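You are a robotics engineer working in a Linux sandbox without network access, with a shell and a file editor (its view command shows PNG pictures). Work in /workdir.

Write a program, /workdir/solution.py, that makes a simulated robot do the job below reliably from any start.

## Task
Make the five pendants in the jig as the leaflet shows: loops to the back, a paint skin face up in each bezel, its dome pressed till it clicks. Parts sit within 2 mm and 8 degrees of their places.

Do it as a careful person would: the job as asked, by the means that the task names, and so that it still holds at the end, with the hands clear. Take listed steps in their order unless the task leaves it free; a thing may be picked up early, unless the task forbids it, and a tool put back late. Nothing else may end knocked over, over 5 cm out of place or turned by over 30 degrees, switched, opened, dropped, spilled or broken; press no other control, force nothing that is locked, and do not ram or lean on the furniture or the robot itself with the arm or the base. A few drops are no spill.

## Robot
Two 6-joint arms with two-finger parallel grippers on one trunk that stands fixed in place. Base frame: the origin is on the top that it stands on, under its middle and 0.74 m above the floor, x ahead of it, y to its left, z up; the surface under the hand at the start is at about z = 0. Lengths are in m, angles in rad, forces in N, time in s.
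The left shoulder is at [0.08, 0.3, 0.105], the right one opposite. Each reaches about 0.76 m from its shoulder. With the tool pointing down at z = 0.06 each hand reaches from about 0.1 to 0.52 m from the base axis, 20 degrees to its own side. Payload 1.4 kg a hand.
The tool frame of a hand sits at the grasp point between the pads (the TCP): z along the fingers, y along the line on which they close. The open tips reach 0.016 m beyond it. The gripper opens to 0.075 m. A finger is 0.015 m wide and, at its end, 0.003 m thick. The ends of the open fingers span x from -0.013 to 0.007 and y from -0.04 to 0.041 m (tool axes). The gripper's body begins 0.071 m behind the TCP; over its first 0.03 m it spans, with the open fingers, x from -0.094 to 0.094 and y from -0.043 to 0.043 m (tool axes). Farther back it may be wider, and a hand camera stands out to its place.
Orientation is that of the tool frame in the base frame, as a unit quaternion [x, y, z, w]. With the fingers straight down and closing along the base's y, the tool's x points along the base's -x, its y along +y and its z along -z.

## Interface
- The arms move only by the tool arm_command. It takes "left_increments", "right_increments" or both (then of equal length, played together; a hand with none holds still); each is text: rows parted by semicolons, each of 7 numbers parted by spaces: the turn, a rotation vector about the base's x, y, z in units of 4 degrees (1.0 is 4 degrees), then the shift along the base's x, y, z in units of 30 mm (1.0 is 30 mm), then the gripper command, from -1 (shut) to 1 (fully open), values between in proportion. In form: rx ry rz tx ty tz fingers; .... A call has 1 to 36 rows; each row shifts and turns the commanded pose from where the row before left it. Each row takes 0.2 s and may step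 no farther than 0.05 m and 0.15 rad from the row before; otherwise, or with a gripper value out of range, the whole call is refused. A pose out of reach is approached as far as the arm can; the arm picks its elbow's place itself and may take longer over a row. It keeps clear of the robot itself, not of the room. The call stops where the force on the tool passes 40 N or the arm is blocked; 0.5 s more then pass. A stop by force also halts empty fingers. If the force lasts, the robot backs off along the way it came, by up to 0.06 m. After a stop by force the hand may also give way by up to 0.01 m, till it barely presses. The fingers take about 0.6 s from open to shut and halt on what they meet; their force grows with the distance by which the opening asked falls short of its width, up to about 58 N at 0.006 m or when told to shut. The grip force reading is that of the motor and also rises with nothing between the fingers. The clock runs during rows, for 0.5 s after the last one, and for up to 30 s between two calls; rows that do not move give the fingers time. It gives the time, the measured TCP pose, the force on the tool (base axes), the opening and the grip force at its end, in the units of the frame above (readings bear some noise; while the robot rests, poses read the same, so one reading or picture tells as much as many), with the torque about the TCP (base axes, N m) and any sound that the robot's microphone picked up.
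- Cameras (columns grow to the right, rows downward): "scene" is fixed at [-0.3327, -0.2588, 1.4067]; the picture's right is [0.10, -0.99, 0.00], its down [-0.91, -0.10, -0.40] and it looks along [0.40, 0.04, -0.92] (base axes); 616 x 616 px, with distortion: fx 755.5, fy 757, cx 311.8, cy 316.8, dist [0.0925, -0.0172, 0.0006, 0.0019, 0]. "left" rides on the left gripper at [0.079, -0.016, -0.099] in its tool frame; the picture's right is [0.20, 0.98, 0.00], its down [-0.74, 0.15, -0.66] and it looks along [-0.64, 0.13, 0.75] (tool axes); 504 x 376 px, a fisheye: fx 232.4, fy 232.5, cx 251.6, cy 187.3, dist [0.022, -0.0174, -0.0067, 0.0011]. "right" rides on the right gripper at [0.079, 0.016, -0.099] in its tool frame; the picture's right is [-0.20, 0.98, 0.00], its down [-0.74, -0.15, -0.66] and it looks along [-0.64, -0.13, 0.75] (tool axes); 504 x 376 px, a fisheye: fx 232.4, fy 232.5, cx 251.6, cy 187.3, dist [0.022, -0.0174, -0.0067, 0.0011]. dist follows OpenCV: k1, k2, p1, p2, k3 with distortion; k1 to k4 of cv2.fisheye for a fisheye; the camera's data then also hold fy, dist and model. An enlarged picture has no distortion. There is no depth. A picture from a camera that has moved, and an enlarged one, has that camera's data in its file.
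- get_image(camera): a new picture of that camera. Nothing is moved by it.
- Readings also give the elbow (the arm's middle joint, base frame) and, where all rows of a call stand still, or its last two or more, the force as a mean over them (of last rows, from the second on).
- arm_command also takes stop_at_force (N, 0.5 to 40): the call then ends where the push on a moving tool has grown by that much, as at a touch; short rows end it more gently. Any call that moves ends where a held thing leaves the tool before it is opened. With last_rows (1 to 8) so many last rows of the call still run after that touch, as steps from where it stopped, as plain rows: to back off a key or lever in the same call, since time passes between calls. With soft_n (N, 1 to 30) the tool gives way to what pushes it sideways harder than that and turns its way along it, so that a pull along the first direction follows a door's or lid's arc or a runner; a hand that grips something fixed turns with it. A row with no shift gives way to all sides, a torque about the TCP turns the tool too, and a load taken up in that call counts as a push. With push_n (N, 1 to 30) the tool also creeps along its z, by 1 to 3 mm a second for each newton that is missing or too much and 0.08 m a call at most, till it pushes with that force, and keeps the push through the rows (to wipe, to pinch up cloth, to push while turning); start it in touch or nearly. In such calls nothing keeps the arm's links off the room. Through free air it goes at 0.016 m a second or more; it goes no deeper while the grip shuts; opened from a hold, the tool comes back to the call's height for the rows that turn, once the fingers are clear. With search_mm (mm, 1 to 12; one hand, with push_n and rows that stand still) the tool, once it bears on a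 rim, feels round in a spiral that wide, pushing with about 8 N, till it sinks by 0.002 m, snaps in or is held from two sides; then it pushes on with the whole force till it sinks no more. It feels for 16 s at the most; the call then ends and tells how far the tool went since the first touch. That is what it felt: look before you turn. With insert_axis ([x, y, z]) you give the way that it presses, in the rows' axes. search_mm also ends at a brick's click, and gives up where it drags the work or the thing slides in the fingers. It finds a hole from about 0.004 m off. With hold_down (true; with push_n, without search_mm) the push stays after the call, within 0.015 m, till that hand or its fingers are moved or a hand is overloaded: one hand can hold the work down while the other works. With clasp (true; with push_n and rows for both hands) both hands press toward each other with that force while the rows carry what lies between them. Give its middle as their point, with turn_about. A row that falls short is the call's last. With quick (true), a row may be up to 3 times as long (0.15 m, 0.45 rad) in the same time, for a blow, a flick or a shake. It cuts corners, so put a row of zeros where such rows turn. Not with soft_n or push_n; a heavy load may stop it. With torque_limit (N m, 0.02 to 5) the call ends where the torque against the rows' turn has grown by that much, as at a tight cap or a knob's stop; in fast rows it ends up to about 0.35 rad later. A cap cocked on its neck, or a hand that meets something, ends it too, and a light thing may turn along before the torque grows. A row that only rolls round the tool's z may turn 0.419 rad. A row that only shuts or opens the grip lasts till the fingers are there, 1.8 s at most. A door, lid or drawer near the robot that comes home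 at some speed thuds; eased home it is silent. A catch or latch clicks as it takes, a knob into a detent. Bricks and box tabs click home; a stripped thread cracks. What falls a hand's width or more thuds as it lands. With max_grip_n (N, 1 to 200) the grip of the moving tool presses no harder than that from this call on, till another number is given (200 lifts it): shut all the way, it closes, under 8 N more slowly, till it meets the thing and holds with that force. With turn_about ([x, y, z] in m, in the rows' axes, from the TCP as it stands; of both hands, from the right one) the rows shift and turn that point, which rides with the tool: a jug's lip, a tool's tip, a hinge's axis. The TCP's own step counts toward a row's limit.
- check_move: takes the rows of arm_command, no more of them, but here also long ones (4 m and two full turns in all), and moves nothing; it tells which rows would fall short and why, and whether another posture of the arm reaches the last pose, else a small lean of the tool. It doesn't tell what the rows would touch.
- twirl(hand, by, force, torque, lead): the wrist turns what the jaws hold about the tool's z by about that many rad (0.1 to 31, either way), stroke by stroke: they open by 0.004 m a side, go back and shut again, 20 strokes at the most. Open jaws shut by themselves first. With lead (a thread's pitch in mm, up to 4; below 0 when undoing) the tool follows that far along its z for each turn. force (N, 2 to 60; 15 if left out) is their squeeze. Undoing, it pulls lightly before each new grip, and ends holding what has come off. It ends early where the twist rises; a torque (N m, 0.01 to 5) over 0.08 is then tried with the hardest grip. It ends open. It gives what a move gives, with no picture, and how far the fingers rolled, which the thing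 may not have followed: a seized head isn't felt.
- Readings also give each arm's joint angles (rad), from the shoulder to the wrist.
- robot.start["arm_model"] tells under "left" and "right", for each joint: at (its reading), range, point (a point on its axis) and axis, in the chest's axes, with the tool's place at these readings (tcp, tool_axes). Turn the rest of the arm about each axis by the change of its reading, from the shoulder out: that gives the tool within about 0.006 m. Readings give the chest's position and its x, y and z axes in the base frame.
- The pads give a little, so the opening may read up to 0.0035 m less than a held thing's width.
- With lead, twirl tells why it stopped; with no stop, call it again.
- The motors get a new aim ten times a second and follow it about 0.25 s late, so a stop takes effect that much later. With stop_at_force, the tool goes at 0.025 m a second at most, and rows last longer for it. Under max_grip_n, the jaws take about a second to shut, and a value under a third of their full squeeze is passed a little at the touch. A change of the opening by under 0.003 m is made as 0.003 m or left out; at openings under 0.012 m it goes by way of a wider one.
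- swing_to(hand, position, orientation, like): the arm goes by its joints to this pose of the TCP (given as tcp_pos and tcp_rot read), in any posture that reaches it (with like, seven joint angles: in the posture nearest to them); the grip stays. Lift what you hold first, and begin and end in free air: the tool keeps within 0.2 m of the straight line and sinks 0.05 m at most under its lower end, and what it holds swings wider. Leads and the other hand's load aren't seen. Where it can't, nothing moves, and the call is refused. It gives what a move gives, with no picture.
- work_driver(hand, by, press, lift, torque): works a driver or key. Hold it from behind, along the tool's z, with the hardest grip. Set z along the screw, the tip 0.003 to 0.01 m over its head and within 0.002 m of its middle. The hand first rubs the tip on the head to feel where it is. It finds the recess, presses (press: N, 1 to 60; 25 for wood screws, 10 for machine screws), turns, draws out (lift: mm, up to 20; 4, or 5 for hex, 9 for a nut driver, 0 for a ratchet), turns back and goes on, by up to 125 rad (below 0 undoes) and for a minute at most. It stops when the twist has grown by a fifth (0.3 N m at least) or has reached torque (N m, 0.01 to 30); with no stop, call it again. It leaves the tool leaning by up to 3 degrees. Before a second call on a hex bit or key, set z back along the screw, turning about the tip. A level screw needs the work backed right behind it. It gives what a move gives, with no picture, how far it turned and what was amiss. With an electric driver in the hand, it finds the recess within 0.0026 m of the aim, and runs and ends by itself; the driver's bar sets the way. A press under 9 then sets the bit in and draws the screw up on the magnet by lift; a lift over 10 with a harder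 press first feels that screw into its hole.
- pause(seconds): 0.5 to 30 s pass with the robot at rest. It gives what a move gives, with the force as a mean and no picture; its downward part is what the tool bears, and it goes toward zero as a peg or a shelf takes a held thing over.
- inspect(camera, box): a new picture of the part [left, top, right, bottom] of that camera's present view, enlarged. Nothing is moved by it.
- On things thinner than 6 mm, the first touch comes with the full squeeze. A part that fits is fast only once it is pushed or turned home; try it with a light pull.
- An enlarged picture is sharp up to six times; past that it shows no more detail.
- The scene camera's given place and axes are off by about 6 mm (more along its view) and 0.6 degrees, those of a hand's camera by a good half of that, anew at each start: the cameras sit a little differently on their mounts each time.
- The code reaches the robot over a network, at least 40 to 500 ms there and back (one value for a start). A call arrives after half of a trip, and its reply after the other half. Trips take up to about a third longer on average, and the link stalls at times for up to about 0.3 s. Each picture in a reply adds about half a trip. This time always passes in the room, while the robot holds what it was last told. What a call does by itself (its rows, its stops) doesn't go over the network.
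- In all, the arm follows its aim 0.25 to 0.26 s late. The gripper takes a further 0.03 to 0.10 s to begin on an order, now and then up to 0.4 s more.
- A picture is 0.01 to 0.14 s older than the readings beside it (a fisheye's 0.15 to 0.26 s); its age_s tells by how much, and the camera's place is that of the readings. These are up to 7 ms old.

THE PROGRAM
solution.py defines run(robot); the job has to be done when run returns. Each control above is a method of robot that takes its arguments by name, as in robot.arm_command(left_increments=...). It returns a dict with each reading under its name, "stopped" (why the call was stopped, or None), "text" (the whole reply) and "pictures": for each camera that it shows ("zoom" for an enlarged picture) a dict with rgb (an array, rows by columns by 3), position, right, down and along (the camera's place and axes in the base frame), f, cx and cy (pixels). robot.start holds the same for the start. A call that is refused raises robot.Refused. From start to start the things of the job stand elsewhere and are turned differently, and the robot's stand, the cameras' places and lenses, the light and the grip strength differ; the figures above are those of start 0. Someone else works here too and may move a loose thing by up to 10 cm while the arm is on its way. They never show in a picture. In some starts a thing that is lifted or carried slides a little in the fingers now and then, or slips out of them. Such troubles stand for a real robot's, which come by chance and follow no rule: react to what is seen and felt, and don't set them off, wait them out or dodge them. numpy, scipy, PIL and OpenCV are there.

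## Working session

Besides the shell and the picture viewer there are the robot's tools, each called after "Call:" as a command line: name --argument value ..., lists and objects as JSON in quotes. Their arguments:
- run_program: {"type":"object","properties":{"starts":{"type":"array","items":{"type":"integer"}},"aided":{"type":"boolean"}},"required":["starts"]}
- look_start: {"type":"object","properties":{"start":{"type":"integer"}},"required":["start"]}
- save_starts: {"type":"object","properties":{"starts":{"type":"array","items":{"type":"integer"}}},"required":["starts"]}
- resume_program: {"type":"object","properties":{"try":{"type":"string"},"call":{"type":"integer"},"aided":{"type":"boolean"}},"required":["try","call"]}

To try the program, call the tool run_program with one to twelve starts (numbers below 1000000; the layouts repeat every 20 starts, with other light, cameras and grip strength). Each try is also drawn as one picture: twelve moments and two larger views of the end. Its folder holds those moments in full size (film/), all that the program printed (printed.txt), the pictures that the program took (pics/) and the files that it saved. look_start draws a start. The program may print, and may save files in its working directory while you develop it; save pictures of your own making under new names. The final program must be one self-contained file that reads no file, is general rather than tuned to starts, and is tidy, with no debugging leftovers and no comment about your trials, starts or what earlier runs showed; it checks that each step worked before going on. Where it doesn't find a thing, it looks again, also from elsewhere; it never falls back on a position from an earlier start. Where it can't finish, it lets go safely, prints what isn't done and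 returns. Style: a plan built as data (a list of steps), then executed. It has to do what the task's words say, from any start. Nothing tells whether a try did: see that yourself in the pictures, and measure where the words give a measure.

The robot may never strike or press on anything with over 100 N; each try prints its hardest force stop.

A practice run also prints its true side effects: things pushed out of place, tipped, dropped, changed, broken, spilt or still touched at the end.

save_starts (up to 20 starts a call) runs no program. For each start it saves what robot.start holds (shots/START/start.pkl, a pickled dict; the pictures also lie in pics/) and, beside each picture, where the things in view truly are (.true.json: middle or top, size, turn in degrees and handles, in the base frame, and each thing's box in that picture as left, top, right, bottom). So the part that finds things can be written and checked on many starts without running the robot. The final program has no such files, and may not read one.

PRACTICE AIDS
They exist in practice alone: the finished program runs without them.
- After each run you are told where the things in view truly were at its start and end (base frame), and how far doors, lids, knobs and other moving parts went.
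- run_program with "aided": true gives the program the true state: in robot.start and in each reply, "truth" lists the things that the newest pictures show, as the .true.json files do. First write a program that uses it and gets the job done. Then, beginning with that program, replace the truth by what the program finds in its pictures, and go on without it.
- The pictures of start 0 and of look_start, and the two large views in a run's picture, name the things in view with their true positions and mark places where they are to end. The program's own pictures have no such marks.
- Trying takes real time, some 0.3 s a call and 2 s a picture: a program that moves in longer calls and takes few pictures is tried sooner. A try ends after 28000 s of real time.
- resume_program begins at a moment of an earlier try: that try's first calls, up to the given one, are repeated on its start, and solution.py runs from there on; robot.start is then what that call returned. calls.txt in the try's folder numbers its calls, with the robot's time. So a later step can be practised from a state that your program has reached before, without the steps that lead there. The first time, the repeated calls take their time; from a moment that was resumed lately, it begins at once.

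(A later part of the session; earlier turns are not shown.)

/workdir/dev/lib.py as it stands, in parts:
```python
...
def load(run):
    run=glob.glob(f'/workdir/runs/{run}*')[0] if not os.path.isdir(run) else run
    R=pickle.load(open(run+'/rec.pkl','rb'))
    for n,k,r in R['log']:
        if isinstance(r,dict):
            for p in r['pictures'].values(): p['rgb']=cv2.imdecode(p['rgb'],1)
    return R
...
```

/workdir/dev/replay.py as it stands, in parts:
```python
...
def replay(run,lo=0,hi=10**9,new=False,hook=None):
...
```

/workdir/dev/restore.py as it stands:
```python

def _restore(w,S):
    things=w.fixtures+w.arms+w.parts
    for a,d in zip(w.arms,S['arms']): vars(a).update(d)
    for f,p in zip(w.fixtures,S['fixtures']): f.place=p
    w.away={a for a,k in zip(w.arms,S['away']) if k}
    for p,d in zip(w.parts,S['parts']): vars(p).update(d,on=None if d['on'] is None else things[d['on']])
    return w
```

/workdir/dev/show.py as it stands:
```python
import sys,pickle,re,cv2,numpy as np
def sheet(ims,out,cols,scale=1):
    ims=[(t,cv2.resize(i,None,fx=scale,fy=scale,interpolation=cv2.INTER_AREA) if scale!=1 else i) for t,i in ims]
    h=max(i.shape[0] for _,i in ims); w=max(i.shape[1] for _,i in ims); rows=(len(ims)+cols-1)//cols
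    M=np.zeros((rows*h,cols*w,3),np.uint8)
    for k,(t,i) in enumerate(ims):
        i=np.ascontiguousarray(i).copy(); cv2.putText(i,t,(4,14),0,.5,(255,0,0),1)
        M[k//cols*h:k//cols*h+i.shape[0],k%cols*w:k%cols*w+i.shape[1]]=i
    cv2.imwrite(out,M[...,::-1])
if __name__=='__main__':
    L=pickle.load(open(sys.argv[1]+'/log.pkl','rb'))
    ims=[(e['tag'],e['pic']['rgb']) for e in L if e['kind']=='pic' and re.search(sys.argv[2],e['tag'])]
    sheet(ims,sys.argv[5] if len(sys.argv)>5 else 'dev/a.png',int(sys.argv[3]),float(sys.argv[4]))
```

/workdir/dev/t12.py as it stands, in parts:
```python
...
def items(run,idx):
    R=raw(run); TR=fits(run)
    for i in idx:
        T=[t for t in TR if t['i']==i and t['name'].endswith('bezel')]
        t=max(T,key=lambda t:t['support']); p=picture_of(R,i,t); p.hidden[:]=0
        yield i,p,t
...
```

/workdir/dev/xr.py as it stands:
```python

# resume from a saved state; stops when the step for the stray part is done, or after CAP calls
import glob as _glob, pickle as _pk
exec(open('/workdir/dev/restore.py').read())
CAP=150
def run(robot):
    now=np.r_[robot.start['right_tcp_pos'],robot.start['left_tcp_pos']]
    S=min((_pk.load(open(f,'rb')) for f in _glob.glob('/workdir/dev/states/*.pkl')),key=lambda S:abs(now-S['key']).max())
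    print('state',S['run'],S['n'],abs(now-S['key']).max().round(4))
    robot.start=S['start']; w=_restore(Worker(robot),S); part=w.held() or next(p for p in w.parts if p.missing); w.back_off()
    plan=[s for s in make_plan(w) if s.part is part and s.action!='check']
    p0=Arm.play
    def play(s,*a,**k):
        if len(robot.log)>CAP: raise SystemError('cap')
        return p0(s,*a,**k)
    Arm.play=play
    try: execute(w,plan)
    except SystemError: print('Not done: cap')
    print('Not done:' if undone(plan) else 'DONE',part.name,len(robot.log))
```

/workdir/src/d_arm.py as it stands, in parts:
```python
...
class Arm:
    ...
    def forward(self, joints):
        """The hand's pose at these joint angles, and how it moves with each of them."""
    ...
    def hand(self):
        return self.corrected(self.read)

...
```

Call:
run_program --starts '[82,83,85,90,95,97,98,80]'

```text
start 82: the program ran to its end; ended at 999 s after 524 calls; force stops 0; side effects: none; picture: runs/052_start82/film.png
truly, at the start (base frame, m): round bezel middle [0.167, 0.409, 0.02], turned -63.0 degrees; round paint skin middle [0.234, 0.047, 0.016], turned -112.0 degrees; oval bezel middle [0.098, 0.606, 0.02], turned -77.0 degrees; oval paint skin middle [0.187, 0.564, 0.016], turned -76.0 degrees; round bezel middle [0.237, 0.433, 0.02], turned -67.0 degrees; round paint skin middle [0.164, 0.63, 0.016], turned -71.0 degrees; square bezel middle [0.144, 0.475, 0.02], turned -64.0 degrees; square paint skin middle [0.219, -0.022, 0.016], turned -97.0 degrees; square bezel middle [0.121, 0.54, 0.02], turned -83.0 degrees; square paint skin middle [0.21, 0.498, 0.016], turned -61.0 degrees; round glass dome middle [0.147, -0.006, 0.021], turned -110.0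 degrees; oval glass dome middle [0.204, -0.09, 0.021], turned -106.0 degrees; round glass dome middle [0.117, -0.143, 0.021], turned -102.0 degrees; square glass dome middle [0.162, 0.063, 0.021], turned -98.0 degrees; square glass dome middle [0.132, -0.074, 0.021], turned -94.0 degrees; leaflet middle [0.515, 0.315, 0.133], turned -96.0 degrees
truly, at the end (base frame, m): round bezel middle [0.235, 0.284, 0.021], turned -90.0 degrees; round paint skin middle [0.231, 0.283, 0.019], turned -113.0 degrees; oval bezel middle [0.235, 0.22, 0.021], turned -90.0 degrees; oval paint skin middle [0.231, 0.22, 0.019], turned -90.0 degrees; round bezel middle [0.235, 0.156, 0.021], turned -90.0 degrees; round paint skin middle [0.23, 0.156, 0.019], turned -86.0 degrees; square bezel middle [0.297, 0.254, 0.021], turned -89.0 degrees; square paint skin middle [0.293, 0.254, 0.019], turned -87.0 degrees; square bezel middle [0.297, 0.186, 0.021], turned -89.0 degrees; square paint skin middle [0.292, 0.186, 0.019], turned -90.0 degrees; round glass dome middle [0.231, 0.156, 0.027], turned -80.0 degrees; oval glass dome middle [0.231, 0.22, 0.027], turned -93.0 degrees; round glass dome middle [0.231, 0.284, 0.027], turned -13.0 degrees; square glass dome middle [0.293, 0.254, 0.027], turned -89.0 degrees; square glass dome middle [0.292, 0.186, 0.027], turned -90.0 degrees; leaflet middle [0.515, 0.315, 0.133], turned -96.0 degrees
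To seat the clear round dome: the left arm was halted: out of reach.

start 83: the program ran to its end; ended at 649 s after 480 calls; force stops 0; side effects: pd skin1 is still touched; picture: runs/052_start83/film.png
truly, at the start (base frame, m): round bezel middle [0.185, 0.155, 0.02], turned -85.0 degrees; round paint skin middle [0.274, -0.234, 0.016], turned -103.0 degrees; oval bezel middle [0.194, 0.364, 0.02], turned -99.0 degrees; oval paint skin middle [0.261, 0.291, 0.016], turned -98.0 degrees; round bezel middle [0.259, 0.152, 0.02], turned -89.0 degrees; round paint skin middle [0.264, 0.361, 0.016], turned -93.0 degrees; square bezel middle [0.188, 0.225, 0.02], turned -86.0 degrees; square paint skin middle [0.271, -0.304, 0.016], turned -88.0 degrees; square bezel middle [0.191, 0.294, 0.02], turned -105.0 degrees; square paint skin middle [0.258, 0.222, 0.016], turned -83.0 degrees; round glass dome middle [0.197, -0.301, 0.021], turned -101.0 degrees; oval glass dome middle [0.267, -0.374, 0.021], turned -97.0 degrees; round glass dome middle [0.19, -0.44, 0.021], turned -93.0 degrees; square glass dome middle [0.2, -0.231, 0.021], turned -89.0 degrees; square glass dome middle [0.194, -0.37, 0.021], turned -85.0 degrees; dome board middle [0.232, -0.337, 0.008], turned -93.0 degrees
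truly, at the end (base frame, m): round bezel middle [0.235, 0.033, 0.021], turned -90.0 degrees; round paint skin middle [0.231, 0.033, 0.019], turned -99.0 degrees; oval bezel middle [0.235, -0.03, 0.021], turned -90.0 degrees; oval paint skin middle [0.181, 0.387, 0.06], turned 4.0 degrees; round bezel middle [0.235, -0.094, 0.021], turned -91.0 degrees; round paint skin middle [0.264, 0.361, 0.016], turned -93.0 degrees; square bezel middle [0.297, 0.004, 0.021], turned -90.0 degrees; square paint skin middle [0.293, 0.004, 0.019], turned -90.0 degrees; square bezel middle [0.297, -0.064, 0.021], turned -90.0 degrees; square paint skin middle [0.293, -0.064, 0.019], turned -89.0 degrees; round glass dome middle [0.197, -0.301, 0.021], turned -101.0 degrees; oval glass dome middle [0.267, -0.374, 0.021], turned -97.0 degrees; round glass dome middle [0.19, -0.44, 0.021], turned -93.0 degrees; square glass dome middle [0.2, -0.231, 0.021], turned -89.0 degrees; square glass dome middle [0.194, -0.37, 0.021], turned -85.0 degrees; dome board middle [0.232, -0.337, 0.008], turned -93.0 degrees
To seat the green oval skin: the left arm was halted: out of reach.
To seat the green oval skin: the left arm was halted: out of reach.
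To seat the green oval skin: the left arm was halted: out of reach.
To seat the copper oval bezel: the left arm was halted: out of reach.
To seat the copper oval bezel: the left arm was halted: out of reach.
To seat the copper oval bezel: the left arm was halted: out of reach.
To seat the copper oval bezel: the left arm was halted: out of reach.
To seat the copper oval bezel: the left arm was halted: out of reach.
Not done: seat the silver round bezel.
Not done: seat the gold round bezel.
Not done: seat the silver square bezel.
Not done: seat the gold square bezel.
Not done: seat the copper oval bezel.
Not done: seat the green oval skin.
Not done: seat the blue round skin.
Not done: seat the clear square dome.
Not done: press the clear square dome.
Not done: seat the clear round dome.
Not done: press the clear round dome.
Not done: seat the clear oval dome.
Not done: press the clear oval dome.
Not done: seat the clear square dome.
Not done: press the clear square dome.
Not done: seat the clear round dome.
Not done: press the clear round dome.
Not done: check the silver round bezel.
Not done: check the gold round bezel.
Not done: check the silver square bezel.
Not done: check the gold square bezel.
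Not done: check the copper oval bezel.

start 85: the program ran to its end; ended at 1176 s after 577 calls; force stops 0; side effects: none; picture: runs/052_start85/film.png
truly, at the start (base frame, m): round bezel middle [0.236, -0.011, 0.02], turned -57.0 degrees; round paint skin middle [0.332, -0.378, 0.016], turned -122.0 degrees; oval bezel middle [0.147, 0.178, 0.02], turned -71.0 degrees; oval paint skin middle [0.24, 0.145, 0.016], turned -70.0 degrees; round bezel middle [0.303, 0.02, 0.02], turned -61.0 degrees; round paint skin middle [0.21, 0.208, 0.016], turned -65.0 degrees; square bezel middle [0.206, 0.052, 0.02], turned -58.0 degrees; square paint skin middle [0.306, -0.443, 0.016], turned -107.0 degrees; square bezel middle [0.177, 0.114, 0.02], turned -77.0 degrees; square paint skin middle [0.27, 0.081, 0.016], turned -55.0 degrees; round glass dome middle [0.237, -0.415, 0.021], turned -120.0 degrees; oval glass dome middle [0.28, -0.508, 0.021], turned -116.0 degrees; round glass dome middle [0.185, -0.545, 0.021], turned -112.0 degrees; square glass dome middle [0.263, -0.35, 0.021], turned -108.0 degrees; square glass dome middle [0.211, -0.48, 0.021], turned -104.0 degrees; dome board middle [0.258, -0.461, 0.008], turned -112.0 degrees
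truly, at the end (base frame, m): round bezel middle [0.235, -0.116, 0.021], turned -90.0 degrees; round paint skin middle [0.23, -0.116, 0.019], turned -121.0 degrees; oval bezel middle [0.235, -0.18, 0.021], turned -91.0 degrees; oval paint skin middle [0.231, -0.18, 0.019], turned -92.0 degrees; round bezel middle [0.235, -0.244, 0.021], turned -91.0 degrees; round paint skin middle [0.23, -0.244, 0.019], turned -61.0 degrees; square bezel middle [0.297, -0.146, 0.021], turned -91.0 degrees; square paint skin middle [0.293, -0.146, 0.019], turned -90.0 degrees; square bezel middle [0.297, -0.214, 0.021], turned -90.0 degrees; square paint skin middle [0.293, -0.215, 0.019], turned -90.0 degrees; round glass dome middle [0.23, -0.116, 0.027], turned -118.0 degrees; oval glass dome middle [0.23, -0.18, 0.027], turned -88.0 degrees; round glass dome middle [0.231, -0.244, 0.027], turned -112.0 degrees; square glass dome middle [0.293, -0.146, 0.027], turned -91.0 degrees; square glass dome middle [0.293, -0.214, 0.027], turned -91.0 degrees; dome board middle [0.258, -0.461, 0.008], turned -112.0 degrees
To seat the gold round bezel: the right arm was halted: stopped in row 4 (right hand): the held thin
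To seat the copper oval bezel: the right arm was halted: stopped in row 4 (right hand): the held thi
To seat the blue round skin: the right arm was halted: stopped in row 11 (right hand): the held thin

start 90: the program ran to its end; ended at 1011 s after 552 calls; force stops 0; side effects: none; picture: runs/052_start90/film.png
truly, at the start (base frame, m): round bezel middle [0.149, -0.006, 0.02], turned -92.0 degrees; round paint skin middle [0.284, -0.375, 0.016], turned -88.0 degrees; oval bezel middle [0.184, 0.2, 0.02], turned -106.0 degrees; oval paint skin middle [0.242, 0.12, 0.016], turned -105.0 degrees; round bezel middle [0.222, -0.019, 0.02], turned -96.0 degrees; round paint skin middle [0.253, 0.189, 0.016], turned -100.0 degrees; square bezel middle [0.161, 0.063, 0.02], turned -93.0 degrees; square paint skin middle [0.298, -0.444, 0.016], turned -73.0 degrees; square bezel middle [0.173, 0.131, 0.02], turned -112.0 degrees; square paint skin middle [0.23, 0.051, 0.016], turned -90.0 degrees; round glass dome middle [0.226, -0.459, 0.021], turned -86.0 degrees; oval glass dome middle [0.312, -0.512, 0.021], turned -82.0 degrees; round glass dome middle [0.254, -0.596, 0.021], turned -78.0 degrees; square glass dome middle [0.211, -0.39, 0.021], turned -74.0 degrees; square glass dome middle [0.24, -0.527, 0.021], turned -70.0 degrees; dome board middle [0.269, -0.486, 0.008], turned -78.0 degrees
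truly, at the end (base frame, m): round bezel middle [0.234, -0.116, 0.021], turned -90.0 degrees; round paint skin middle [0.231, -0.116, 0.019], turned -93.0 degrees; oval bezel middle [0.235, -0.18, 0.021], turned -90.0 degrees; oval paint skin middle [0.231, -0.18, 0.019], turned -89.0 degrees; round bezel middle [0.234, -0.244, 0.021], turned -90.0 degrees; round paint skin middle [0.23, -0.244, 0.019], turned -100.0 degrees; square bezel middle [0.297, -0.146, 0.021], turned -90.0 degrees; square paint skin middle [0.293, -0.146, 0.019], turned -89.0 degrees; square bezel middle [0.297, -0.214, 0.021], turned -90.0 degrees; square paint skin middle [0.292, -0.214, 0.019], turned -90.0 degrees; round glass dome middle [0.23, -0.244, 0.027], turned -91.0 degrees; oval glass dome middle [0.231, -0.18, 0.027], turned -87.0 degrees; round glass dome middle [0.23, -0.116, 0.027], turned -83.0 degrees; square glass dome middle [0.293, -0.146, 0.027], turned -90.0 degrees; square glass dome middle [0.293, -0.214, 0.027], turned -90.0 degrees; dome board middle [0.269, -0.486, 0.008], turned -78.0 degrees
To seat the gold round bezel: the right arm was halted: stopped in row 4 (right hand): the held thin
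To seat the gold round bezel: the right arm was halted: stopped in row 8 (right hand): the held thin

start 95: the program ran to its end; ended at 1102 s after 589 calls; force stops 0; side effects: none; picture: runs/052_start95/film.png
truly, at the start (base frame, m): round bezel middle [0.178, 0.129, 0.02], turned -84.0 degrees; round paint skin middle [0.266, -0.259, 0.016], turned -109.0 degrees; oval bezel middle [0.185, 0.338, 0.02], turned -98.0 degrees; oval paint skin middle [0.253, 0.266, 0.016], turned -97.0 degrees; round bezel middle [0.252, 0.126, 0.02], turned -88.0 degrees; round paint skin middle [0.255, 0.336, 0.016], turned -92.0 degrees; square bezel middle [0.18, 0.199, 0.02], turned -85.0 degrees; square paint skin middle [0.255, -0.328, 0.016], turned -94.0 degrees; square bezel middle [0.183, 0.268, 0.02], turned -104.0 degrees; square paint skin middle [0.25, 0.196, 0.016], turned -82.0 degrees; oval glass dome middle [0.244, -0.397, 0.021], turned -103.0 degrees; round glass dome middle [0.16, -0.455, 0.021], turned -99.0 degrees; square glass dome middle [0.193, -0.248, 0.021], turned -95.0 degrees; square glass dome middle [0.171, -0.386, 0.021], turned -91.0 degrees; bezel board middle [0.214, 0.233, 0.008], turned -92.0 degrees; dome board middle [0.213, -0.357, 0.008], turned -99.0 degrees
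truly, at the end (base frame, m): round bezel middle [0.235, -0.016, 0.021], turned -87.0 degrees; round paint skin middle [0.23, -0.016, 0.019], turned -50.0 degrees; oval bezel middle [0.234, -0.08, 0.021], turned -90.0 degrees; oval paint skin middle [0.23, -0.08, 0.019], turned -90.0 degrees; round bezel middle [0.234, -0.144, 0.021], turned -90.0 degrees; round paint skin middle [0.231, -0.144, 0.019], turned -153.0 degrees; square bezel middle [0.297, -0.046, 0.021], turned -90.0 degrees; square paint skin middle [0.293, -0.046, 0.019], turned 0.0 degrees; square bezel middle [0.297, -0.114, 0.021], turned -90.0 degrees; square paint skin middle [0.292, -0.114, 0.019], turned -90.0 degrees; round glass dome middle [0.23, -0.016, 0.027], turned -61.0 degrees; oval glass dome middle [0.23, -0.08, 0.027], turned -90.0 degrees; round glass dome middle [0.23, -0.144, 0.027], turned -100.0 degrees; square glass dome middle [0.293, -0.046, 0.027], turned -91.0 degrees; square glass dome middle [0.293, -0.114, 0.027], turned 0.0 degrees; dome board middle [0.213, -0.357, 0.008], turned -99.0 degrees
To seat the silver round bezel: the right hand does not settle where it should.

start 97: the program ran to its end; ended at 1488 s after 851 calls; force stops 0; side effects: none; picture: runs/052_start97/film.png
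truly, at the start (base frame, m): round bezel middle [0.26, 0.088, 0.02], turned -81.0 degrees; round paint skin middle [0.231, -0.274, 0.016], turned -101.0 degrees; oval bezel middle [0.259, 0.297, 0.02], turned -95.0 degrees; oval paint skin middle [0.329, 0.228, 0.016], turned -94.0 degrees; round bezel middle [0.335, 0.089, 0.02], turned -85.0 degrees; round paint skin middle [0.329, 0.298, 0.016], turned -89.0 degrees; square bezel middle [0.26, 0.158, 0.02], turned -82.0 degrees; square paint skin middle [0.229, -0.344, 0.016], turned -86.0 degrees; square bezel middle [0.259, 0.227, 0.02], turned -101.0 degrees; square paint skin middle [0.33, 0.158, 0.016], turned -79.0 degrees; oval glass dome middle [0.228, -0.414, 0.021], turned -95.0 degrees; round glass dome middle [0.152, -0.482, 0.021], turned -91.0 degrees; square glass dome middle [0.157, -0.272, 0.021], turned -87.0 degrees; square glass dome middle [0.154, -0.412, 0.021], turned -83.0 degrees; leaflet middle [0.517, -0.176, 0.133], turned -95.0 degrees; bezel board middle [0.292, 0.193, 0.008], turned -89.0 degrees
truly, at the end (base frame, m): round bezel middle [0.235, -0.016, 0.021], turned -90.0 degrees; round paint skin middle [0.23, -0.016, 0.019], turned -100.0 degrees; oval bezel middle [0.235, -0.08, 0.021], turned -90.0 degrees; oval paint skin middle [0.231, -0.08, 0.019], turned -90.0 degrees; round bezel middle [0.235, -0.144, 0.021], turned -90.0 degrees; round paint skin middle [0.231, -0.144, 0.019], turned -151.0 degrees; square bezel middle [0.297, -0.046, 0.021], turned -91.0 degrees; square paint skin middle [0.292, -0.046, 0.019], turned -88.0 degrees; square bezel middle [0.297, -0.114, 0.021], turned -91.0 degrees; square paint skin middle [0.292, -0.114, 0.019], turned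 179.0 degrees; round glass dome middle [0.231, -0.144, 0.027], turned -40.0 degrees; oval glass dome middle [0.231, -0.08, 0.027], turned -90.0 degrees; round glass dome middle [0.23, -0.016, 0.027], turned -91.0 degrees; square glass dome middle [0.292, -0.046, 0.027], turned 89.0 degrees; square glass dome middle [0.293, -0.114, 0.027], turned -92.0 degrees; dome board middle [0.191, -0.378, 0.008], turned -91.0 degrees
To seat the silver round bezel: the right hand cannot make out the board.
To seat the clear square dome: the right hand does not settle where it should.
To seat the clear square dome: the right hand does not settle where it should.
To seat the clear square dome: the right hand does not settle where it should.

start 98: the program ran to its end; ended at 1060 s after 517 calls; force stops 0; side effects: none; picture: runs/052_start98/film.png
truly, at the start (base frame, m): round bezel middle [0.208, 0.183, 0.02], turned -99.0 degrees; round paint skin middle [0.309, -0.263, 0.016], turned -123.0 degrees; oval bezel middle [0.268, 0.383, 0.02], turned -113.0 degrees; oval paint skin middle [0.315, 0.296, 0.016], turned -112.0 degrees; round bezel middle [0.279, 0.161, 0.02], turned -103.0 degrees; round paint skin middle [0.335, 0.363, 0.016], turned -107.0 degrees; square bezel middle [0.228, 0.25, 0.02], turned -100.0 degrees; square paint skin middle [0.282, -0.328, 0.016], turned -108.0 degrees; square bezel middle [0.248, 0.315, 0.02], turned -119.0 degrees; square paint skin middle [0.295, 0.229, 0.016], turned -97.0 degrees; round glass dome middle [0.214, -0.299, 0.021], turned -121.0 degrees; oval glass dome middle [0.255, -0.392, 0.021], turned -117.0 degrees; round glass dome middle [0.16, -0.429, 0.021], turned -113.0 degrees; square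 glass dome middle [0.241, -0.235, 0.021], turned -109.0 degrees; square glass dome middle [0.187, -0.364, 0.021], turned -105.0 degrees; bezel board middle [0.27, 0.273, 0.008], turned -107.0 degrees
truly, at the end (base frame, m): round bezel middle [0.235, 0.034, 0.021], turned -89.0 degrees; round paint skin middle [0.231, 0.034, 0.019], turned -117.0 degrees; oval bezel middle [0.235, -0.03, 0.021], turned -88.0 degrees; oval paint skin middle [0.23, -0.031, 0.019], turned -90.0 degrees; round bezel middle [0.235, -0.094, 0.021], turned -92.0 degrees; round paint skin middle [0.231, -0.094, 0.019], turned -167.0 degrees; square bezel middle [0.297, 0.004, 0.021], turned -90.0 degrees; square paint skin middle [0.292, 0.004, 0.019], turned -90.0 degrees; square bezel middle [0.297, -0.064, 0.021], turned -90.0 degrees; square paint skin middle [0.292, -0.064, 0.019], turned -90.0 degrees; round glass dome middle [0.23, 0.034, 0.027], turned -89.0 degrees; oval glass dome middle [0.231, -0.03, 0.027], turned -89.0 degrees; round glass dome middle [0.231, -0.094, 0.027], turned -114.0 degrees; square glass dome middle [0.292, -0.064, 0.027], turned -91.0 degrees; square glass dome middle [0.292, 0.004, 0.027], turned 180.0 degrees; bezel board middle [0.27, 0.273, 0.008], turned -107.0 degrees

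start 80: the program ran to its end; ended at 1034 s after 521 calls; force stops 0; side effects: none; picture: runs/052_start80/film.png
truly, at the start (base frame, m): round bezel middle [0.184, -0.075, 0.02], turned -101.0 degrees; round paint skin middle [0.204, -0.432, 0.016], turned -93.0 degrees; oval bezel middle [0.253, 0.122, 0.02], turned -115.0 degrees; oval paint skin middle [0.296, 0.034, 0.016], turned -114.0 degrees; round bezel middle [0.254, -0.1, 0.02], turned -105.0 degrees; round paint skin middle [0.319, 0.1, 0.016], turned -109.0 degrees; square bezel middle [0.207, -0.009, 0.02], turned -102.0 degrees; square paint skin middle [0.213, -0.501, 0.016], turned -78.0 degrees; square bezel middle [0.229, 0.056, 0.02], turned -121.0 degrees; square paint skin middle [0.273, -0.032, 0.016], turned -99.0 degrees; round glass dome middle [0.139, -0.51, 0.021], turned -91.0 degrees; oval glass dome middle [0.222, -0.571, 0.021], turned -87.0 degrees; round glass dome middle [0.157, -0.649, 0.021], turned -83.0 degrees; square glass dome middle [0.131, -0.441, 0.021], turned -79.0 degrees; square glass dome middle [0.148, -0.58, 0.021], turned -75.0 degrees; leaflet middle [0.506, -0.311, 0.133], turned -98.0 degrees
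truly, at the end (base frame, m): round bezel middle [0.234, -0.216, 0.021], turned -90.0 degrees; round paint skin middle [0.23, -0.216, 0.019], turned -93.0 degrees; oval bezel middle [0.235, -0.28, 0.021], turned -92.0 degrees; oval paint skin middle [0.23, -0.28, 0.019], turned -94.0 degrees; round bezel middle [0.235, -0.344, 0.021], turned -90.0 degrees; round paint skin middle [0.231, -0.344, 0.019], turned -124.0 degrees; square bezel middle [0.297, -0.246, 0.021], turned -90.0 degrees; square paint skin middle [0.293, -0.247, 0.019], turned -90.0 degrees; square bezel middle [0.297, -0.314, 0.021], turned -90.0 degrees; square paint skin middle [0.293, -0.314, 0.019], turned 180.0 degrees; round glass dome middle [0.23, -0.344, 0.027], turned -91.0 degrees; oval glass dome middle [0.231, -0.28, 0.027], turned -92.0 degrees; round glass dome middle [0.23, -0.216, 0.027], turned -83.0 degrees; square glass dome middle [0.293, -0.314, 0.027], turned -90.0 degrees; square glass dome middle [0.293, -0.246, 0.027], turned -90.0 degrees; leaflet middle [0.506, -0.311, 0.133], turned -98.0 degrees
To seat the gold square bezel: the right arm was halted: stopped in row 4 (right hand): the held thi
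To seat the purple square skin: the right arm was halted: stopped in row 4 (right hand): the held th
```

```bash
cd /workdir/dev && cat t.sh; grep -n -i 'out of reach' ../runs/052_start83/trace.txt | cut -c1-600 | head -8; echo; grep -n -i 'out of reach' ../runs/052_start82/trace.txt | cut -c1-600 | head
```

```text
#!/bin/bash
# t.sh RUN lo hi: part of a trace
awk -v a=$2 -v b=$3 '$1>=a && $1<=b' /workdir/runs/$1/trace.txt | sed 's/  */ /g' | cut -c1-${4:-150}
348:269 play {} w 41.0 F [1.0, -0.5, 0.2] z 63.1  left hand out of reach, approached as far as the arm can: row 6 (row 6: joint 6 at its end (1 is at the shoulder); short by 0.002 m and 0.14 rad)
349:269 PRINT To seat the green oval skin: the left arm was halted: out of reach.
350:270 play {} w 41.0 F [1.0, 0.1, 1.1] z 63.4  left hand out of reach, approached as far as the arm can: row 1 (row 1: joint 6 at its end (1 is at the shoulder); short by 0.003 m and 0.122 rad)
352:271 play {} w 41.0 F [1.0, 0.1, 0.4] z 63.1  left hand out of reach, approached as far as the arm can: row 1 (row 1: joint 6 at its end (1 is at the shoulder); short by 0.004 m and 0.122 rad)
353:271 PRINT To seat the green oval skin: the left arm was halted: out of reach.
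354:272 play {} w 41.0 F [0.2, -0.8, -0.2] z 63.1  left hand out of reach, approached as far as the arm can: row 1 (row 1: joint 6 at its end (1 is at the shoulder); short by 0.004 m and 0.122 rad)
356:273 play {} w 41.0 F [1.7, -0.2, 0.0] z 63.6  left hand out of reach, approached as far as the arm can: row 1 (row 1: joint 6 at its end (1 is at the shoulder); short by 0.004 m and 0.122 rad)
357:273 PRINT To seat the green oval skin: the left arm was halted: out of reach.

429:326 play {} w 49.8 F [-1.8, 2.8, -1.5] z 102.7  left hand out of reach, approached as far as the arm can: row 4 (row 4: joint 4 at its end (1 is at the shoulder); short by 0.016 m and 0.07 rad)
430:326 PRINT To seat the clear round dome: the left arm was halted: out of reach.
```

```bash
cd /workdir && diff keep/044/d_arm.py src/d_arm.py; cat dev/rec.py | head -60
```

```text
86c86
<         """The joint angles for a pose of the hand."""
---
>         """The joint angles for a pose of the hand, or for the nearest one within reach."""
89c89
<         for _ in range(20):
---
>         for _ in range(25):
92,93c92,94
<             step = np.linalg.solve(slopes.T @ slopes + 1e-7 * np.eye(6), slopes.T @ miss)
<             joints += step / max(1, np.abs(step).max() / 0.5)
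---
>             damping = 0.15 * np.linalg.norm(miss) + 1e-7
>             step = np.linalg.solve(slopes.T @ slopes + damping * np.eye(6), slopes.T @ miss)
>             joints += step
173c174,175
<         turns = [untwist(pose(yaw=np.pi / 2 - self.bearing(place)) @ place)[:3] for place in ends]
---
>         turns = [pose(yaw=np.pi / 2 - self.bearing(place)) @ place for place in ends]
>         turns = [np.r_[untwist(turn @ pose(yaw=-yaw_of(turn)))[:2], yaw_of(turn)] for turn in turns]
178,179c180,181
<             turn = twist([*((1 - share) * turns[0] + share * turns[1]), 0, 0, 0])
<             place = place @ pose(yaw=self.bearing(place) - np.pi / 2) @ turn
---
>             *lean, yaw = (1 - share) * turns[0] + share * turns[1]
>             place = place @ pose(yaw=self.bearing(place) - np.pi / 2) @ twist([*lean, 0, 0, 0, 0]) @ pose(yaw=yaw)
240a243,252
> 
>     def drag(self, shift):
>         """Drags what the hand presses on: the command runs ahead till the hand has followed, and is then taken back."""
>         start, aim, gone = self.read, self.aim, np.zeros(3)
>         length, way = np.linalg.norm(shift), unit(shift)
>         for ahead in np.arange(6 * MM, length + 36 * MM, 4 * MM):
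>             if gone[:2] @ way < length - 1 * MM:
>                 self.move([pose(*ahead * way, gone[2]) @ aim] * 2)
>                 gone = (self.read - start)[:3, 3]
>         self.move([pose(*gone) @ aim] * 2)

# ---- dev recorder
import pickle as _pickle, traceback as _tb, builtins as _bi
class _Rec:
    def __init__(s,robot):
        s._r=robot; s.start=robot.start; s.Refused=robot.Refused; s.log=[]
    def __getattr__(s,n):
        f=getattr(s._r,n)
        def call(**k):
            try: r=f(**k)
            except Exception as e: s.log.append((n,k,e.__class__.__name__+str(e))); raise
            q=dict(r); q['pictures']={c:{a:(b if a!='rgb' else cv2.imencode('.png',np.ascontiguousarray(b),[16,1])[1]) for a,b in p.items()} for c,p in r.get('pictures',{}).items()}
            s.log.append((n,k,q)); return r
        return call
_run=run
def run(robot):
    rec=_Rec(robot); lines=[]; shown=[]
    def say(*a): lines.append(' '.join(map(str,(len(rec.log)-1,*a))))
    def pr(*a):
        t=' '.join(map(str,a))
        say('PRINT',t)
        if len(shown)<8 and not t.startswith(("MOVED","FLIPPED","no way")) and "DROPPED" not in t or t.startswith('Not done'): shown.append(t); _bi.print(t[:100])
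    globals()['print']=pr
    TR,_=_instrument(globals(),lambda:len(rec.log)-1,say)
    try: _run(rec)
    except Exception: _bi.print(_tb.format_exc()[-900:]); say('Error',_tb.format_exc())
    finally:
        _pickle.dump(dict(start=dict(robot.start),log=rec.log,source=_SOURCE),open('rec.pkl','wb'))
        open('trace.txt','w').write('\n'.join(lines)+'\n'); _pickle.dump(TR,open('fits.pkl','wb'))
```

```bash
cd /workdir/dev && ./t.sh 052_start83 255 272 170; cat > q1.py <<'E'
import pickle,sys,numpy as np
np.set_printoptions(precision=3,suppress=True,linewidth=200)
r=pickle.load(open(f'/workdir/runs/{sys.argv[1]}/rec.pkl','rb'))
side=sys.argv[4]
print(r['start']['arm_model'][side]['range'])
for i in range(int(sys.argv[2]),int(sys.argv[3])+1):
    n,k,q=r['log'][i]
    if n=='arm_command': print(i,np.array(q[side+'_joint angles']),np.array(q[side+'_tcp_pos']),len(k[side+'_increments'].split(';')) if side+'_increments' in k else None,(q['stopped'] or '')[:40])
E
python3 q1.py 052_start83 258 274 left; python3 q1.py 052_start82 320 328 left;  ./t.sh 052_start82 318 328 170
```

```text
256 choose green oval skin left turn 90 lean 0 spare 7.0 tips 0.6 cost 0.0 spin 0 POST
256 == approach green oval skin 
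258 lower l [257. 285.4 46. ] [ -0.0 0.1 -0.0 | -0.25 0.17 -0.46] lag [ -1 4 10 -10 9 -2]
259 fit BOARD 0.92/118 x39 [ -1.2 -0.1 0.7 | -2.35 1.85 -0.38] register
260 locate ov-skin True 0.97/113 x1 [ 0.2 0.9 -0.9 | -2.40 1.62 -1.11] sight tilt 1 z 13.9
260 == pick green oval skin 
261 lower l [261.4 290.3 21.1] [ -0.1 -0.2 -0.2 | 0.23 0.29 0.36] lag [ 0 4 11 -10 10 1]
262 locate ov-skin True 1.00/113 x1 [ 0.2 0.1 -0.2 | -0.01 -0.59 -0.59] sight tilt 1 z 13.3
262 within [ -0.2 -0.0 0.0 | 0.83 0.28 0.94] True
263 lower l [260.8 290.4 13.9] [ -0.1 -0.1 0.1 | 0.18 0.00 0.80] lag [ 0 5 12 -11 11 1]
264 locate ov-skin True 1.00/113 x1 [ 0.0 -0.0 -0.1 | 0.08 0.08 0.03] sight tilt 1 z 13.3
264 within [ -0.1 -0.0 0.2 | 0.11 0.08 0.77] True
265 play {'max_grip_n': 15} w 41.0 F [0.8, 0.0, 0.5] z 12.3 
267 locate ov-skin True 1.00/92 x1 [ 0.1 0.2 0.0 | -0.26 -0.08 -0.22] pick tilt 1 z 38.2
267 == put green oval skin
269 play {} w 41.0 F [1.0, -0.5, 0.2] z 63.1 left hand out of reach, approached as far as the arm can: row 6 (row 6: joint 6 at its end (1 is at the shoulder); short by 0
269 PRINT To seat the green oval skin: the left arm was halted: out of reach.
270 play {} w 41.0 F [1.0, 0.1, 1.1] z 63.4 left hand out of reach, approached as far as the arm can: row 1 (row 1: joint 6 at its end (1 is at the shoulder); short by 0.
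270 == put green oval skin
271 play {} w 41.0 F [1.0, 0.1, 0.4] z 63.1 left hand out of reach, approached as far as the arm can: row 1 (row 1: joint 6 at its end (1 is at the shoulder); short by 0.
271 PRINT To seat the green oval skin: the left arm was halted: out of reach.
272 play {} w 41.0 F [0.2, -0.8, -0.2] z 63.1 left hand out of reach, approached as far as the arm can: row 1 (row 1: joint 6 at its end (1 is at the shoulder); short by 
272 == put green oval skin
[[-2.58309, 3.01942], [-1.53589, 2.05949], [0.0, 0.0], [0.03491, 3.05433], [-1.53589, 1.53589], [0.03491, 3.10669], [-2.05949, 2.05949]]
258 [-0.171 -0.25   0.     2.288  1.084  1.546  1.257] [0.257 0.287 0.065] 18 
261 [-0.178 -0.185  0.     2.34   0.976  1.56   1.244] [0.262 0.292 0.039] 18 
263 [-0.178 -0.182  0.     2.367  0.942  1.562  1.246] [0.261 0.292 0.033] 18 
265 [-0.178 -0.18   0.     2.374  0.935  1.562  1.244] [0.26  0.292 0.03 ] 2 
266 [-0.176 -0.211  0.     2.295  1.056  1.562  1.246] [0.259 0.292 0.055] 4 
268 [ 0.127 -0.246  0.     2.222  1.166  1.557  1.686] [0.262 0.228 0.08 ] 7 
269 [ 0.082 -0.304  0.     2.26   1.185  1.546  2.049] [0.267 0.24  0.081] 36 
270 [ 0.073 -0.307  0.     2.262  1.185  1.545  2.047] [0.267 0.241 0.081] 18 
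271 [ 0.07  -0.307  0.     2.264  1.187  1.545  2.053] [0.267 0.242 0.081] 36 
272 [ 0.065 -0.307  0.     2.264  1.187  1.541  2.056] [0.267 0.243 0.081] 18 
273 [ 0.051 -0.309  0.     2.264  1.187  1.536  2.053] [0.267 0.245 0.082] 36 
274 [ 0.051 -0.309  0.     2.264  1.187  1.538  2.054] [0.267 0.245 0.081] 18 
[[-2.58309, 3.01942], [-1.53589, 2.05949], [0.0, 0.0], [0.03491, 3.05433], [-1.53589, 1.53589], [0.03491, 3.10669], [-2.05949, 2.05949]]
320 [0.162 0.087 0.    2.019 1.051 1.587 0.211] [0.293 0.255 0.055] 18 
322 [0.164 0.084 0.    2.047 1.037 1.583 0.211] [0.288 0.255 0.049] 32 stopped in row 12 (left hand): the force
323 [0.164 0.075 0.    1.993 1.105 1.583 0.211] [0.288 0.255 0.065] 4 
325 [1.168 0.284 0.    1.682 1.18  1.593 0.944] [ 0.155 -0.003  0.079] 13 
326 [1.178 0.356 0.    1.466 1.52  1.606 0.967] [0.144 0.019 0.118] 36 
327 [1.178 0.358 0.    1.464 1.52  1.606 0.967] [0.144 0.019 0.118] 3 
318 lower l [291. 255.2 52. ] [ -0.2 -0.0 -0.1 | -0.11 0.27 0.22] lag [-2 0 7 -1 6 2]
319 fit JIG 0.90/172 [ 0.1 -0.0 -0.1 | -0.22 0.87 -0.60] view_nest
319 fit sq-bezel 0.93/187 [ -0.0 -0.0 0.0 | -0.01 0.05 -0.07] look_at_nest
320 lower l [291.9 255.4 39.9] [ -0.0 0.0 -0.0 | 0.10 -0.28 -0.06] lag [-3 0 7 -1 7 2]
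321 fit JIG 0.90/164 [ 0.1 -0.1 0.1 | 0.06 0.30 0.08] view_nest
321 fit sq-bezel 0.95/160 [ -0.0 0.0 0.1 | -0.01 0.02 -0.09] look_at_nest
321 within [ -0.1 0.1 -0.2 | 0.13 -0.51 -0.11] True
322 play {'stop_at_force': 28} w 0.0 F [-0.6, 0.0, 0.9] z 34.3 stopped in row 12 (left hand): the force on the tool changed by as muc heard: snap
324 choose clear round dome left turn 345 lean 0 spare 7.0 tips 4.0 cost 0.0 spin 15 seat
324 == approach clear round dome 
326 play {} w 49.8 F [-1.8, 2.8, -1.5] z 102.7 left hand out of reach, approached as far as the arm can: row 4 (row 4: joint 4 at its end (1 is at the shoulder); short by
326 PRINT To seat the clear round dome: the left arm was halted: out of reach.
328 choose clear round dome left turn 330 lean 0 spare 7.0 tips 4.0 cost 0.0 spin 30 seat
328 == approach clear round dome 
```

```bash
cd /workdir/dev && cat replay.py | head -50; cat state.py; sed -n 1,40p g1.py
```

```text
"""python3 replay.py RUN [from to] [new]: replays a run; prints a trace; TR holds fits."""
import lib
from lib import *
exec(open('/workdir/dev/trace.py').read())
class End(BaseException): pass
class Replay:
    class Refused(Exception): pass
    def __init__(s,R,last=10**9): s.start=R['start']; s.log=R['log'][:last+1]; s.i=0
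    def __getattr__(s,n):
        def call(**k):
            if s.i>=len(s.log): raise End('log ended')
            m,kk,r=s.log[s.i]
            if m!=n: raise End(f'diverged at {s.i}: {n} vs {m}')
            s.i+=1
            if isinstance(r,str): raise s.Refused(r)
            return dict(r,pictures={c:dict(p,rgb=cv2.imdecode(p['rgb'],1)) for c,p in r['pictures'].items()})
        return call
def replay(run,lo=0,hi=10**9,new=False,hook=None):
    R=raw(run); rob=Replay(R,hi)
    import types; mod=types.ModuleType('sol'); sys.modules['sol']=mod; G=mod.__dict__
    exec(compile(''.join(open(f).read() for f in sorted(glob.glob('/workdir/src/*.py'))+['/workdir/dev/xr.py']*('_restore' in R['source'])) if new else R['source'],'sol','exec'),G)
    def say(*a):
        if lo<=rob.i-1<=hi: print(rob.i-1,*a)
    G['print']=lambda *a,**k: say('PRINT',*a)
    TR,ctx=_instrument(G,lambda:rob.i-1,say)
    if hook: hook(G,rob)
    try: G['run'](rob)
    except End as e: print('END',e)
    return TR,G,ctx,R
if __name__=='__main__':
    a=sys.argv[1:]; new='new' in a; a=[x for x in a if x!='new']
    replay(a[0],*map(int,a[1:3]),new=new)
"""python3 state.py RUN N: the worker's state just after call N of a run -> states/RUN_N.pkl"""
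import replay as RP
from lib import *
def grab(run,n):
    TR,G,ctx,R=RP.replay(run,10**9,n); w=ctx['w']; things=w.fixtures+w.arms+w.parts
    S=dict(start=R['start'],key=tuple(R['log'][n][2]['right_tcp_pos'])+tuple(R['log'][n][2]['left_tcp_pos']),run=run,n=n,
        arms=[{k:getattr(a,k) for k in('lag','slant','lift','mount','knows_tips','aim','read','opening','fingers','strokes')} for a in w.arms],
        fixtures=[f.place for f in w.fixtures],away=[a in w.away for a in w.arms],
        parts=[dict({k:getattr(p,k) for k in('local','missing','evidence','flipped','fell','left_at','done')},on=None if p.on is None else things.index(p.on)) for p in w.parts])
    os.makedirs('states',exist_ok=True); pickle.dump(S,open(f'states/{run}_{n}.pkl','wb')); print(run,n,R['log'][n][0],S['key'])
if __name__=='__main__':
    for n in sys.argv[2:]: grab(sys.argv[1],int(n))
from lib import *
exec(open('restore.py').read())
def world(name):
    S=pickle.load(open(glob.glob(f'states*/{name}.pkl')[0],'rb'))
    class Rb:
        start=S['start']
        def check_move(s,**k): return dict(text='')
    w=_restore(Worker(Rb()),S); w.make_room=lambda a:None
    return w
if __name__=='__main__':
    w=world('045_start72_474'); p=[q for q in w.parts if q.colour=='green'][0]
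    print(six(inv(w.jig.place)@p.place))
    G=sorted(w.grips(p,p.place),key=lambda g:g.cost)
    for g in G[:14]: print(round(g.turn/DEG),g.lean,g.spare,round(g.cost,1),round(w.arms[1].margin(p.place@g.hand),2))
```

```bash
cd /workdir/dev && export OMP_NUM_THREADS=1 && (time python3 state.py 052_start83 267) 2>&1 | tail -4 & cd /workdir/dev && OMP_NUM_THREADS=1 python3 state.py 052_start82 323; wait; cd /workdir/dev; cat > q2.py <<'E'
import pickle,sys,numpy as np
np.set_printoptions(precision=2,suppress=True,linewidth=200)
r=pickle.load(open(f'/workdir/runs/{sys.argv[1]}/rec.pkl','rb'))
for i in map(int,sys.argv[2:]):
    n,k,q=r['log'][i]
    print(i,n)
    for key,v in k.items():
        if 'incr' in key: print(np.array([[float(x) for x in row.split()] for row in v.split(';')])[:14,:6])
E
python3 q2.py 052_start83 268 269;  python3 q2.py 052_start82 326
```

```text
END log ended
052_start82 323 arm_command (0.2815, -0.3, 0.1387, 0.2885, 0.255, 0.0651)

real	0m38.650s
user	0m38.035s
sys	0m0.444s
268 arm_command
[[-0.   -0.   -0.   -0.    0.    0.73]
 [-0.   -0.    0.   -0.    0.    0.  ]
 [-0.08  0.04  0.46 -0.   -0.56 -0.  ]
 [-0.07  0.05  0.49 -0.   -0.56 -0.  ]
 [-0.06  0.06  0.53 -0.   -0.56 -0.  ]
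 [-0.05  0.07  0.58 -0.   -0.56 -0.  ]
 [ 0.    0.   -0.   -0.   -0.   -0.  ]]
269 arm_command
[[-0.   -0.   -0.   -0.    0.   -0.  ]
 [ 0.   -0.   -0.    0.    0.    0.  ]
 [-0.04  0.05  1.99  0.05  0.13 -0.  ]
 [-0.04  0.05  1.99  0.05  0.13 -0.  ]
 [-0.04  0.05  1.99  0.05  0.13 -0.  ]
 [-0.04  0.05  1.99  0.05  0.13 -0.  ]
 [-0.04  0.05  1.99  0.05  0.13  0.  ]
 [-0.04  0.05  1.99  0.05  0.13  0.  ]
 [-0.04  0.05  1.99  0.05  0.13  0.  ]
 [-0.04  0.05  1.99  0.06  0.12  0.  ]
 [-0.04  0.05  1.99  0.06  0.12  0.  ]
 [-0.04  0.05  1.99  0.06  0.12  0.  ]
 [-0.04  0.05  1.99  0.06  0.12  0.  ]
 [-0.04  0.05  1.99  0.06  0.12  0.  ]]
326 arm_command
[[-0.   -0.    0.   -0.    0.    0.  ]
 [-0.    0.    0.    0.   -0.    0.  ]
 [ 1.78  0.6   0.12 -0.24  0.49  0.88]
 [ 1.78  0.6   0.12 -0.24  0.49  0.87]
 [ 1.78  0.6   0.12 -0.24  0.49  0.87]
 [ 1.78  0.6   0.12 -0.24  0.49  0.86]
 [ 1.78  0.6   0.12 -0.24  0.5   0.85]
 [ 1.78  0.6   0.12 -0.24  0.51  0.84]
 [ 1.78  0.6   0.12 -0.25  0.51  0.84]
 [ 1.78  0.6   0.12 -0.25  0.52  0.83]
 [ 1.78  0.6   0.12 -0.25  0.53  0.83]
 [ 1.78  0.6   0.12 -0.25  0.53  0.83]
 [ 1.78  0.6   0.12 -0.26  0.54  0.83]
 [ 1.78  0.6   0.12 -0.26  0.55  0.82]]
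```

```bash
cd /workdir/dev && cat > q3.py <<'E'
import replay as RP
from lib import *
import sys
np.set_printoptions(precision=3,suppress=True,linewidth=200)
log=[]
def hook(G,rob):
    A=G['Arm']; s=A.solve
    def solve(self,hand):
        j=s(self,hand)
        err=np.abs(self.forward(j)[0]-hand).max()
        if rob.i>=int(sys.argv[2]): log.append((rob.i,self.side,hand.copy(),j.copy(),err))
        return j
    A.solve=solve
TR,G,ctx,R=RP.replay(sys.argv[1],10**9,int(sys.argv[2]),hook=hook)
for i,side,h,j,e in log[:14]: print(i,side,h[:3,3],j,round(e,5))
pickle.dump(log,open('/tmp/solve_%s.pkl'%sys.argv[1],'wb'))
E
export OMP_NUM_THREADS=1; python3 q3.py 052_start83 268 > /tmp/a.txt & python3 q3.py 052_start82 325 > /tmp/b.txt; wait; cat /tmp/a.txt /tmp/b.txt
```

```text
END log ended
268 left [0.26  0.222 0.037] [ 0.137 -0.228  2.324  1.046  1.543  1.703] 0.0
268 left [0.259 0.224 0.057] [ 0.137 -0.249  2.257  1.139  1.554  1.705] 0.0
268 left [0.259 0.292 0.065] [-0.177 -0.237  2.212  1.159  1.572  1.247] 0.0
268 left [0.259 0.292 0.065] [-0.177 -0.237  2.212  1.159  1.572  1.247] 0.0
268 left [0.259 0.275 0.065] [-0.101 -0.249  2.222  1.164  1.568  1.355] 0.0
268 left [0.259 0.258 0.065] [-0.023 -0.256  2.228  1.169  1.563  1.467] 0.0
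268 left [0.259 0.241 0.065] [ 0.057 -0.258  2.23   1.171  1.559  1.583] 0.0
268 left [0.259 0.224 0.065] [ 0.137 -0.255  2.229  1.173  1.554  1.705] 0.0
268 left [0.259 0.224 0.065] [ 0.137 -0.255  2.229  1.173  1.554  1.705] 0.0
269 left [0.259 0.224 0.065] [ 0.137 -0.255  2.229  1.173  1.554  1.705] 0.0
269 left [0.259 0.224 0.065] [ 0.137 -0.255  2.229  1.173  1.554  1.705] 0.0
269 left [0.264 0.212 0.068] [ 0.167 -0.274  2.237  1.139  1.524 -4.544] 0.0
269 left [0.264 0.212 0.068] [ 0.167 -0.274  2.237  1.139  1.524 -4.544] 0.0
269 left [0.263 0.215 0.065] [ 0.16  -0.267  2.242  1.139  1.532  1.731] 0.0
END log ended
325 left [0.23  0.158 0.075] [ 0.589 -0.031  1.997  1.191  1.584  0.631] 0.0
325 left [0.23  0.158 0.05 ] [ 0.589 -0.011  2.079  1.09   1.584  0.631] 0.0
325 left [0.23  0.158 0.025] [0.589 0.02  2.152 0.986 1.584 0.631] 0.0
325 left [ 0.151 -0.006  0.046] [1.175 0.312 1.718 1.125 1.586 0.954] 0.0
325 left [ 0.152 -0.004  0.068] [1.173 0.296 1.65  1.215 1.592 0.955] 0.0
325 left [0.286 0.255 0.062] [0.166 0.055 1.966 1.147 1.584 0.214] 0.0
325 left [0.286 0.255 0.062] [0.166 0.055 1.966 1.147 1.584 0.214] 0.0
325 left [0.272 0.229 0.062] [0.278 0.027 1.992 1.148 1.585 0.282] 0.0
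325 left [0.259 0.203 0.063] [0.395 0.012 2.005 1.15  1.586 0.35 ] 0.0
325 left [0.246 0.177 0.063] [0.514 0.01  2.004 1.153 1.587 0.42 ] 0.0
325 left [0.232 0.152 0.064] [0.632 0.021 1.989 1.155 1.588 0.491] 0.0
325 left [0.219 0.126 0.065] [0.743 0.045 1.962 1.158 1.589 0.563] 0.0
325 left [0.205 0.1   0.065] [0.847 0.079 1.922 1.163 1.589 0.638] 0.0
325 left [0.192 0.074 0.066] [0.942 0.123 1.87  1.17  1.59  0.715] 0.0
```

```bash
cd /workdir/dev && cat > q4.py <<'E'
import pickle,numpy as np
np.set_printoptions(precision=3,suppress=True,linewidth=200)
for run in('052_start83','052_start80'):
  r=pickle.load(open(f'/workdir/runs/{run}/rec.pkl','rb'))
  for side in('left','right'):
    m=r['start']['arm_model'][side]
    print(side,np.array(m['at'])); print(np.c_[np.array(m['axis']),np.array(m['point'])])
  print(r['start']['chest position'])
E
python3 q4.py; python3 - <<'E'
import pickle,numpy as np
np.set_printoptions(precision=3,suppress=True,linewidth=200)
for l in pickle.load(open('/tmp/solve_052_start82.pkl','rb'))[14:30]: print(l[0],l[2][:3,3],l[3],round(l[4],4))
E
```

```text
left [0.009 0.441 0.    1.334 1.381 1.561 0.011]
[[ 0.     0.    -1.     0.06   0.3   -0.041]
 [ 0.009  1.     0.     0.08   0.3    0.   ]
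 [ 0.     0.     0.     0.08   0.3    0.   ]
 [ 0.009  1.     0.     0.193  0.299  0.239]
 [ 0.009  1.     0.     0.445  0.296  0.248]
 [ 1.    -0.009 -0.014  0.483  0.296  0.173]
 [ 0.014  0.009  1.     0.443  0.296  0.139]]
right [0.007 0.457 0.    1.288 1.429 1.564 0.01 ]
[[ 0.     0.     1.     0.06  -0.3   -0.041]
 [-0.007  1.     0.     0.08  -0.3    0.   ]
 [ 0.     0.     0.     0.08  -0.3    0.   ]
 [-0.007  1.     0.     0.197 -0.299  0.237]
 [-0.007  1.     0.     0.448 -0.297  0.254]
 [-0.999 -0.007  0.033  0.485 -0.297  0.178]
 [-0.033  0.006 -0.999  0.445 -0.297  0.144]]
[0.0001, 0.0, 0.1049]
left [0.009 0.446 0.    1.282 1.426 1.563 0.011]
[[ 0.     0.    -1.     0.06   0.3   -0.041]
 [ 0.009  1.     0.     0.08   0.3    0.   ]
 [ 0.     0.     0.     0.08   0.3    0.   ]
 [ 0.009  1.     0.     0.194  0.299  0.238]
 [ 0.009  1.     0.     0.445  0.296  0.259]
 [ 1.    -0.009 -0.013  0.484  0.296  0.185]
 [ 0.013  0.007  1.     0.444  0.296  0.15 ]]
right [0.007 0.459 0.    1.254 1.449 1.564 0.011]
[[ 0.     0.     1.     0.06  -0.3   -0.041]
 [-0.007  1.     0.     0.08  -0.3    0.   ]
 [ 0.     0.     0.     0.08  -0.3    0.   ]
 [-0.007  1.     0.     0.197 -0.299  0.237]
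 [-0.007  1.     0.     0.448 -0.297  0.262]
 [-1.    -0.007  0.02   0.486 -0.297  0.187]
 [-0.02   0.006 -1.     0.446 -0.297  0.152]]
[0.0, 0.0001, 0.1048]
325 [0.179 0.048 0.067] [1.028 0.174 1.808 1.18  1.591 0.794] 0.0
325 [0.165 0.022 0.067] [1.104 0.232 1.734 1.195 1.591 0.874] 0.0
325 [ 0.152 -0.004  0.068] [1.173 0.296 1.65  1.215 1.592 0.955] 0.0
325 [ 0.152 -0.004  0.068] [1.173 0.296 1.65  1.215 1.592 0.955] 0.0
326 [ 0.152 -0.004  0.068] [1.173 0.296 1.65  1.215 1.592 0.955] 0.0
326 [ 0.152 -0.004  0.068] [1.173 0.296 1.65  1.215 1.592 0.955] 0.0
326 [ 0.14  -0.016  0.081] [-1.939 -1.573  1.415  3.325  1.579 -2.151] 0.0
326 [ 0.14  -0.016  0.081] [-1.939 -1.573  1.415  3.325  1.579 -2.151] 0.0
326 [ 0.143 -0.013  0.078] [-1.946 -1.583  1.42   3.32   1.572 -2.16 ] 0.0
326 [ 0.146 -0.01   0.074] [-1.954 -1.594  1.424  3.314  1.564 -2.169] 0.0
326 [ 0.148 -0.008  0.072] [1.182 0.288 1.644 1.215 1.583 0.966] 0.0
326 [ 0.15  -0.006  0.07 ] [1.177 0.292 1.647 1.215 1.588 0.961] 0.0
326 [ 0.152 -0.004  0.068] [1.173 0.296 1.65  1.215 1.592 0.955] 0.0
326 [ 0.152 -0.004  0.062] [1.173 0.299 1.669 1.192 1.592 0.955] 0.0
326 [ 0.152 -0.004  0.056] [1.173 0.303 1.688 1.169 1.592 0.955] 0.0
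326 [ 0.152 -0.004  0.052] [1.173 0.306 1.701 1.154 1.592 0.955] 0.0
```

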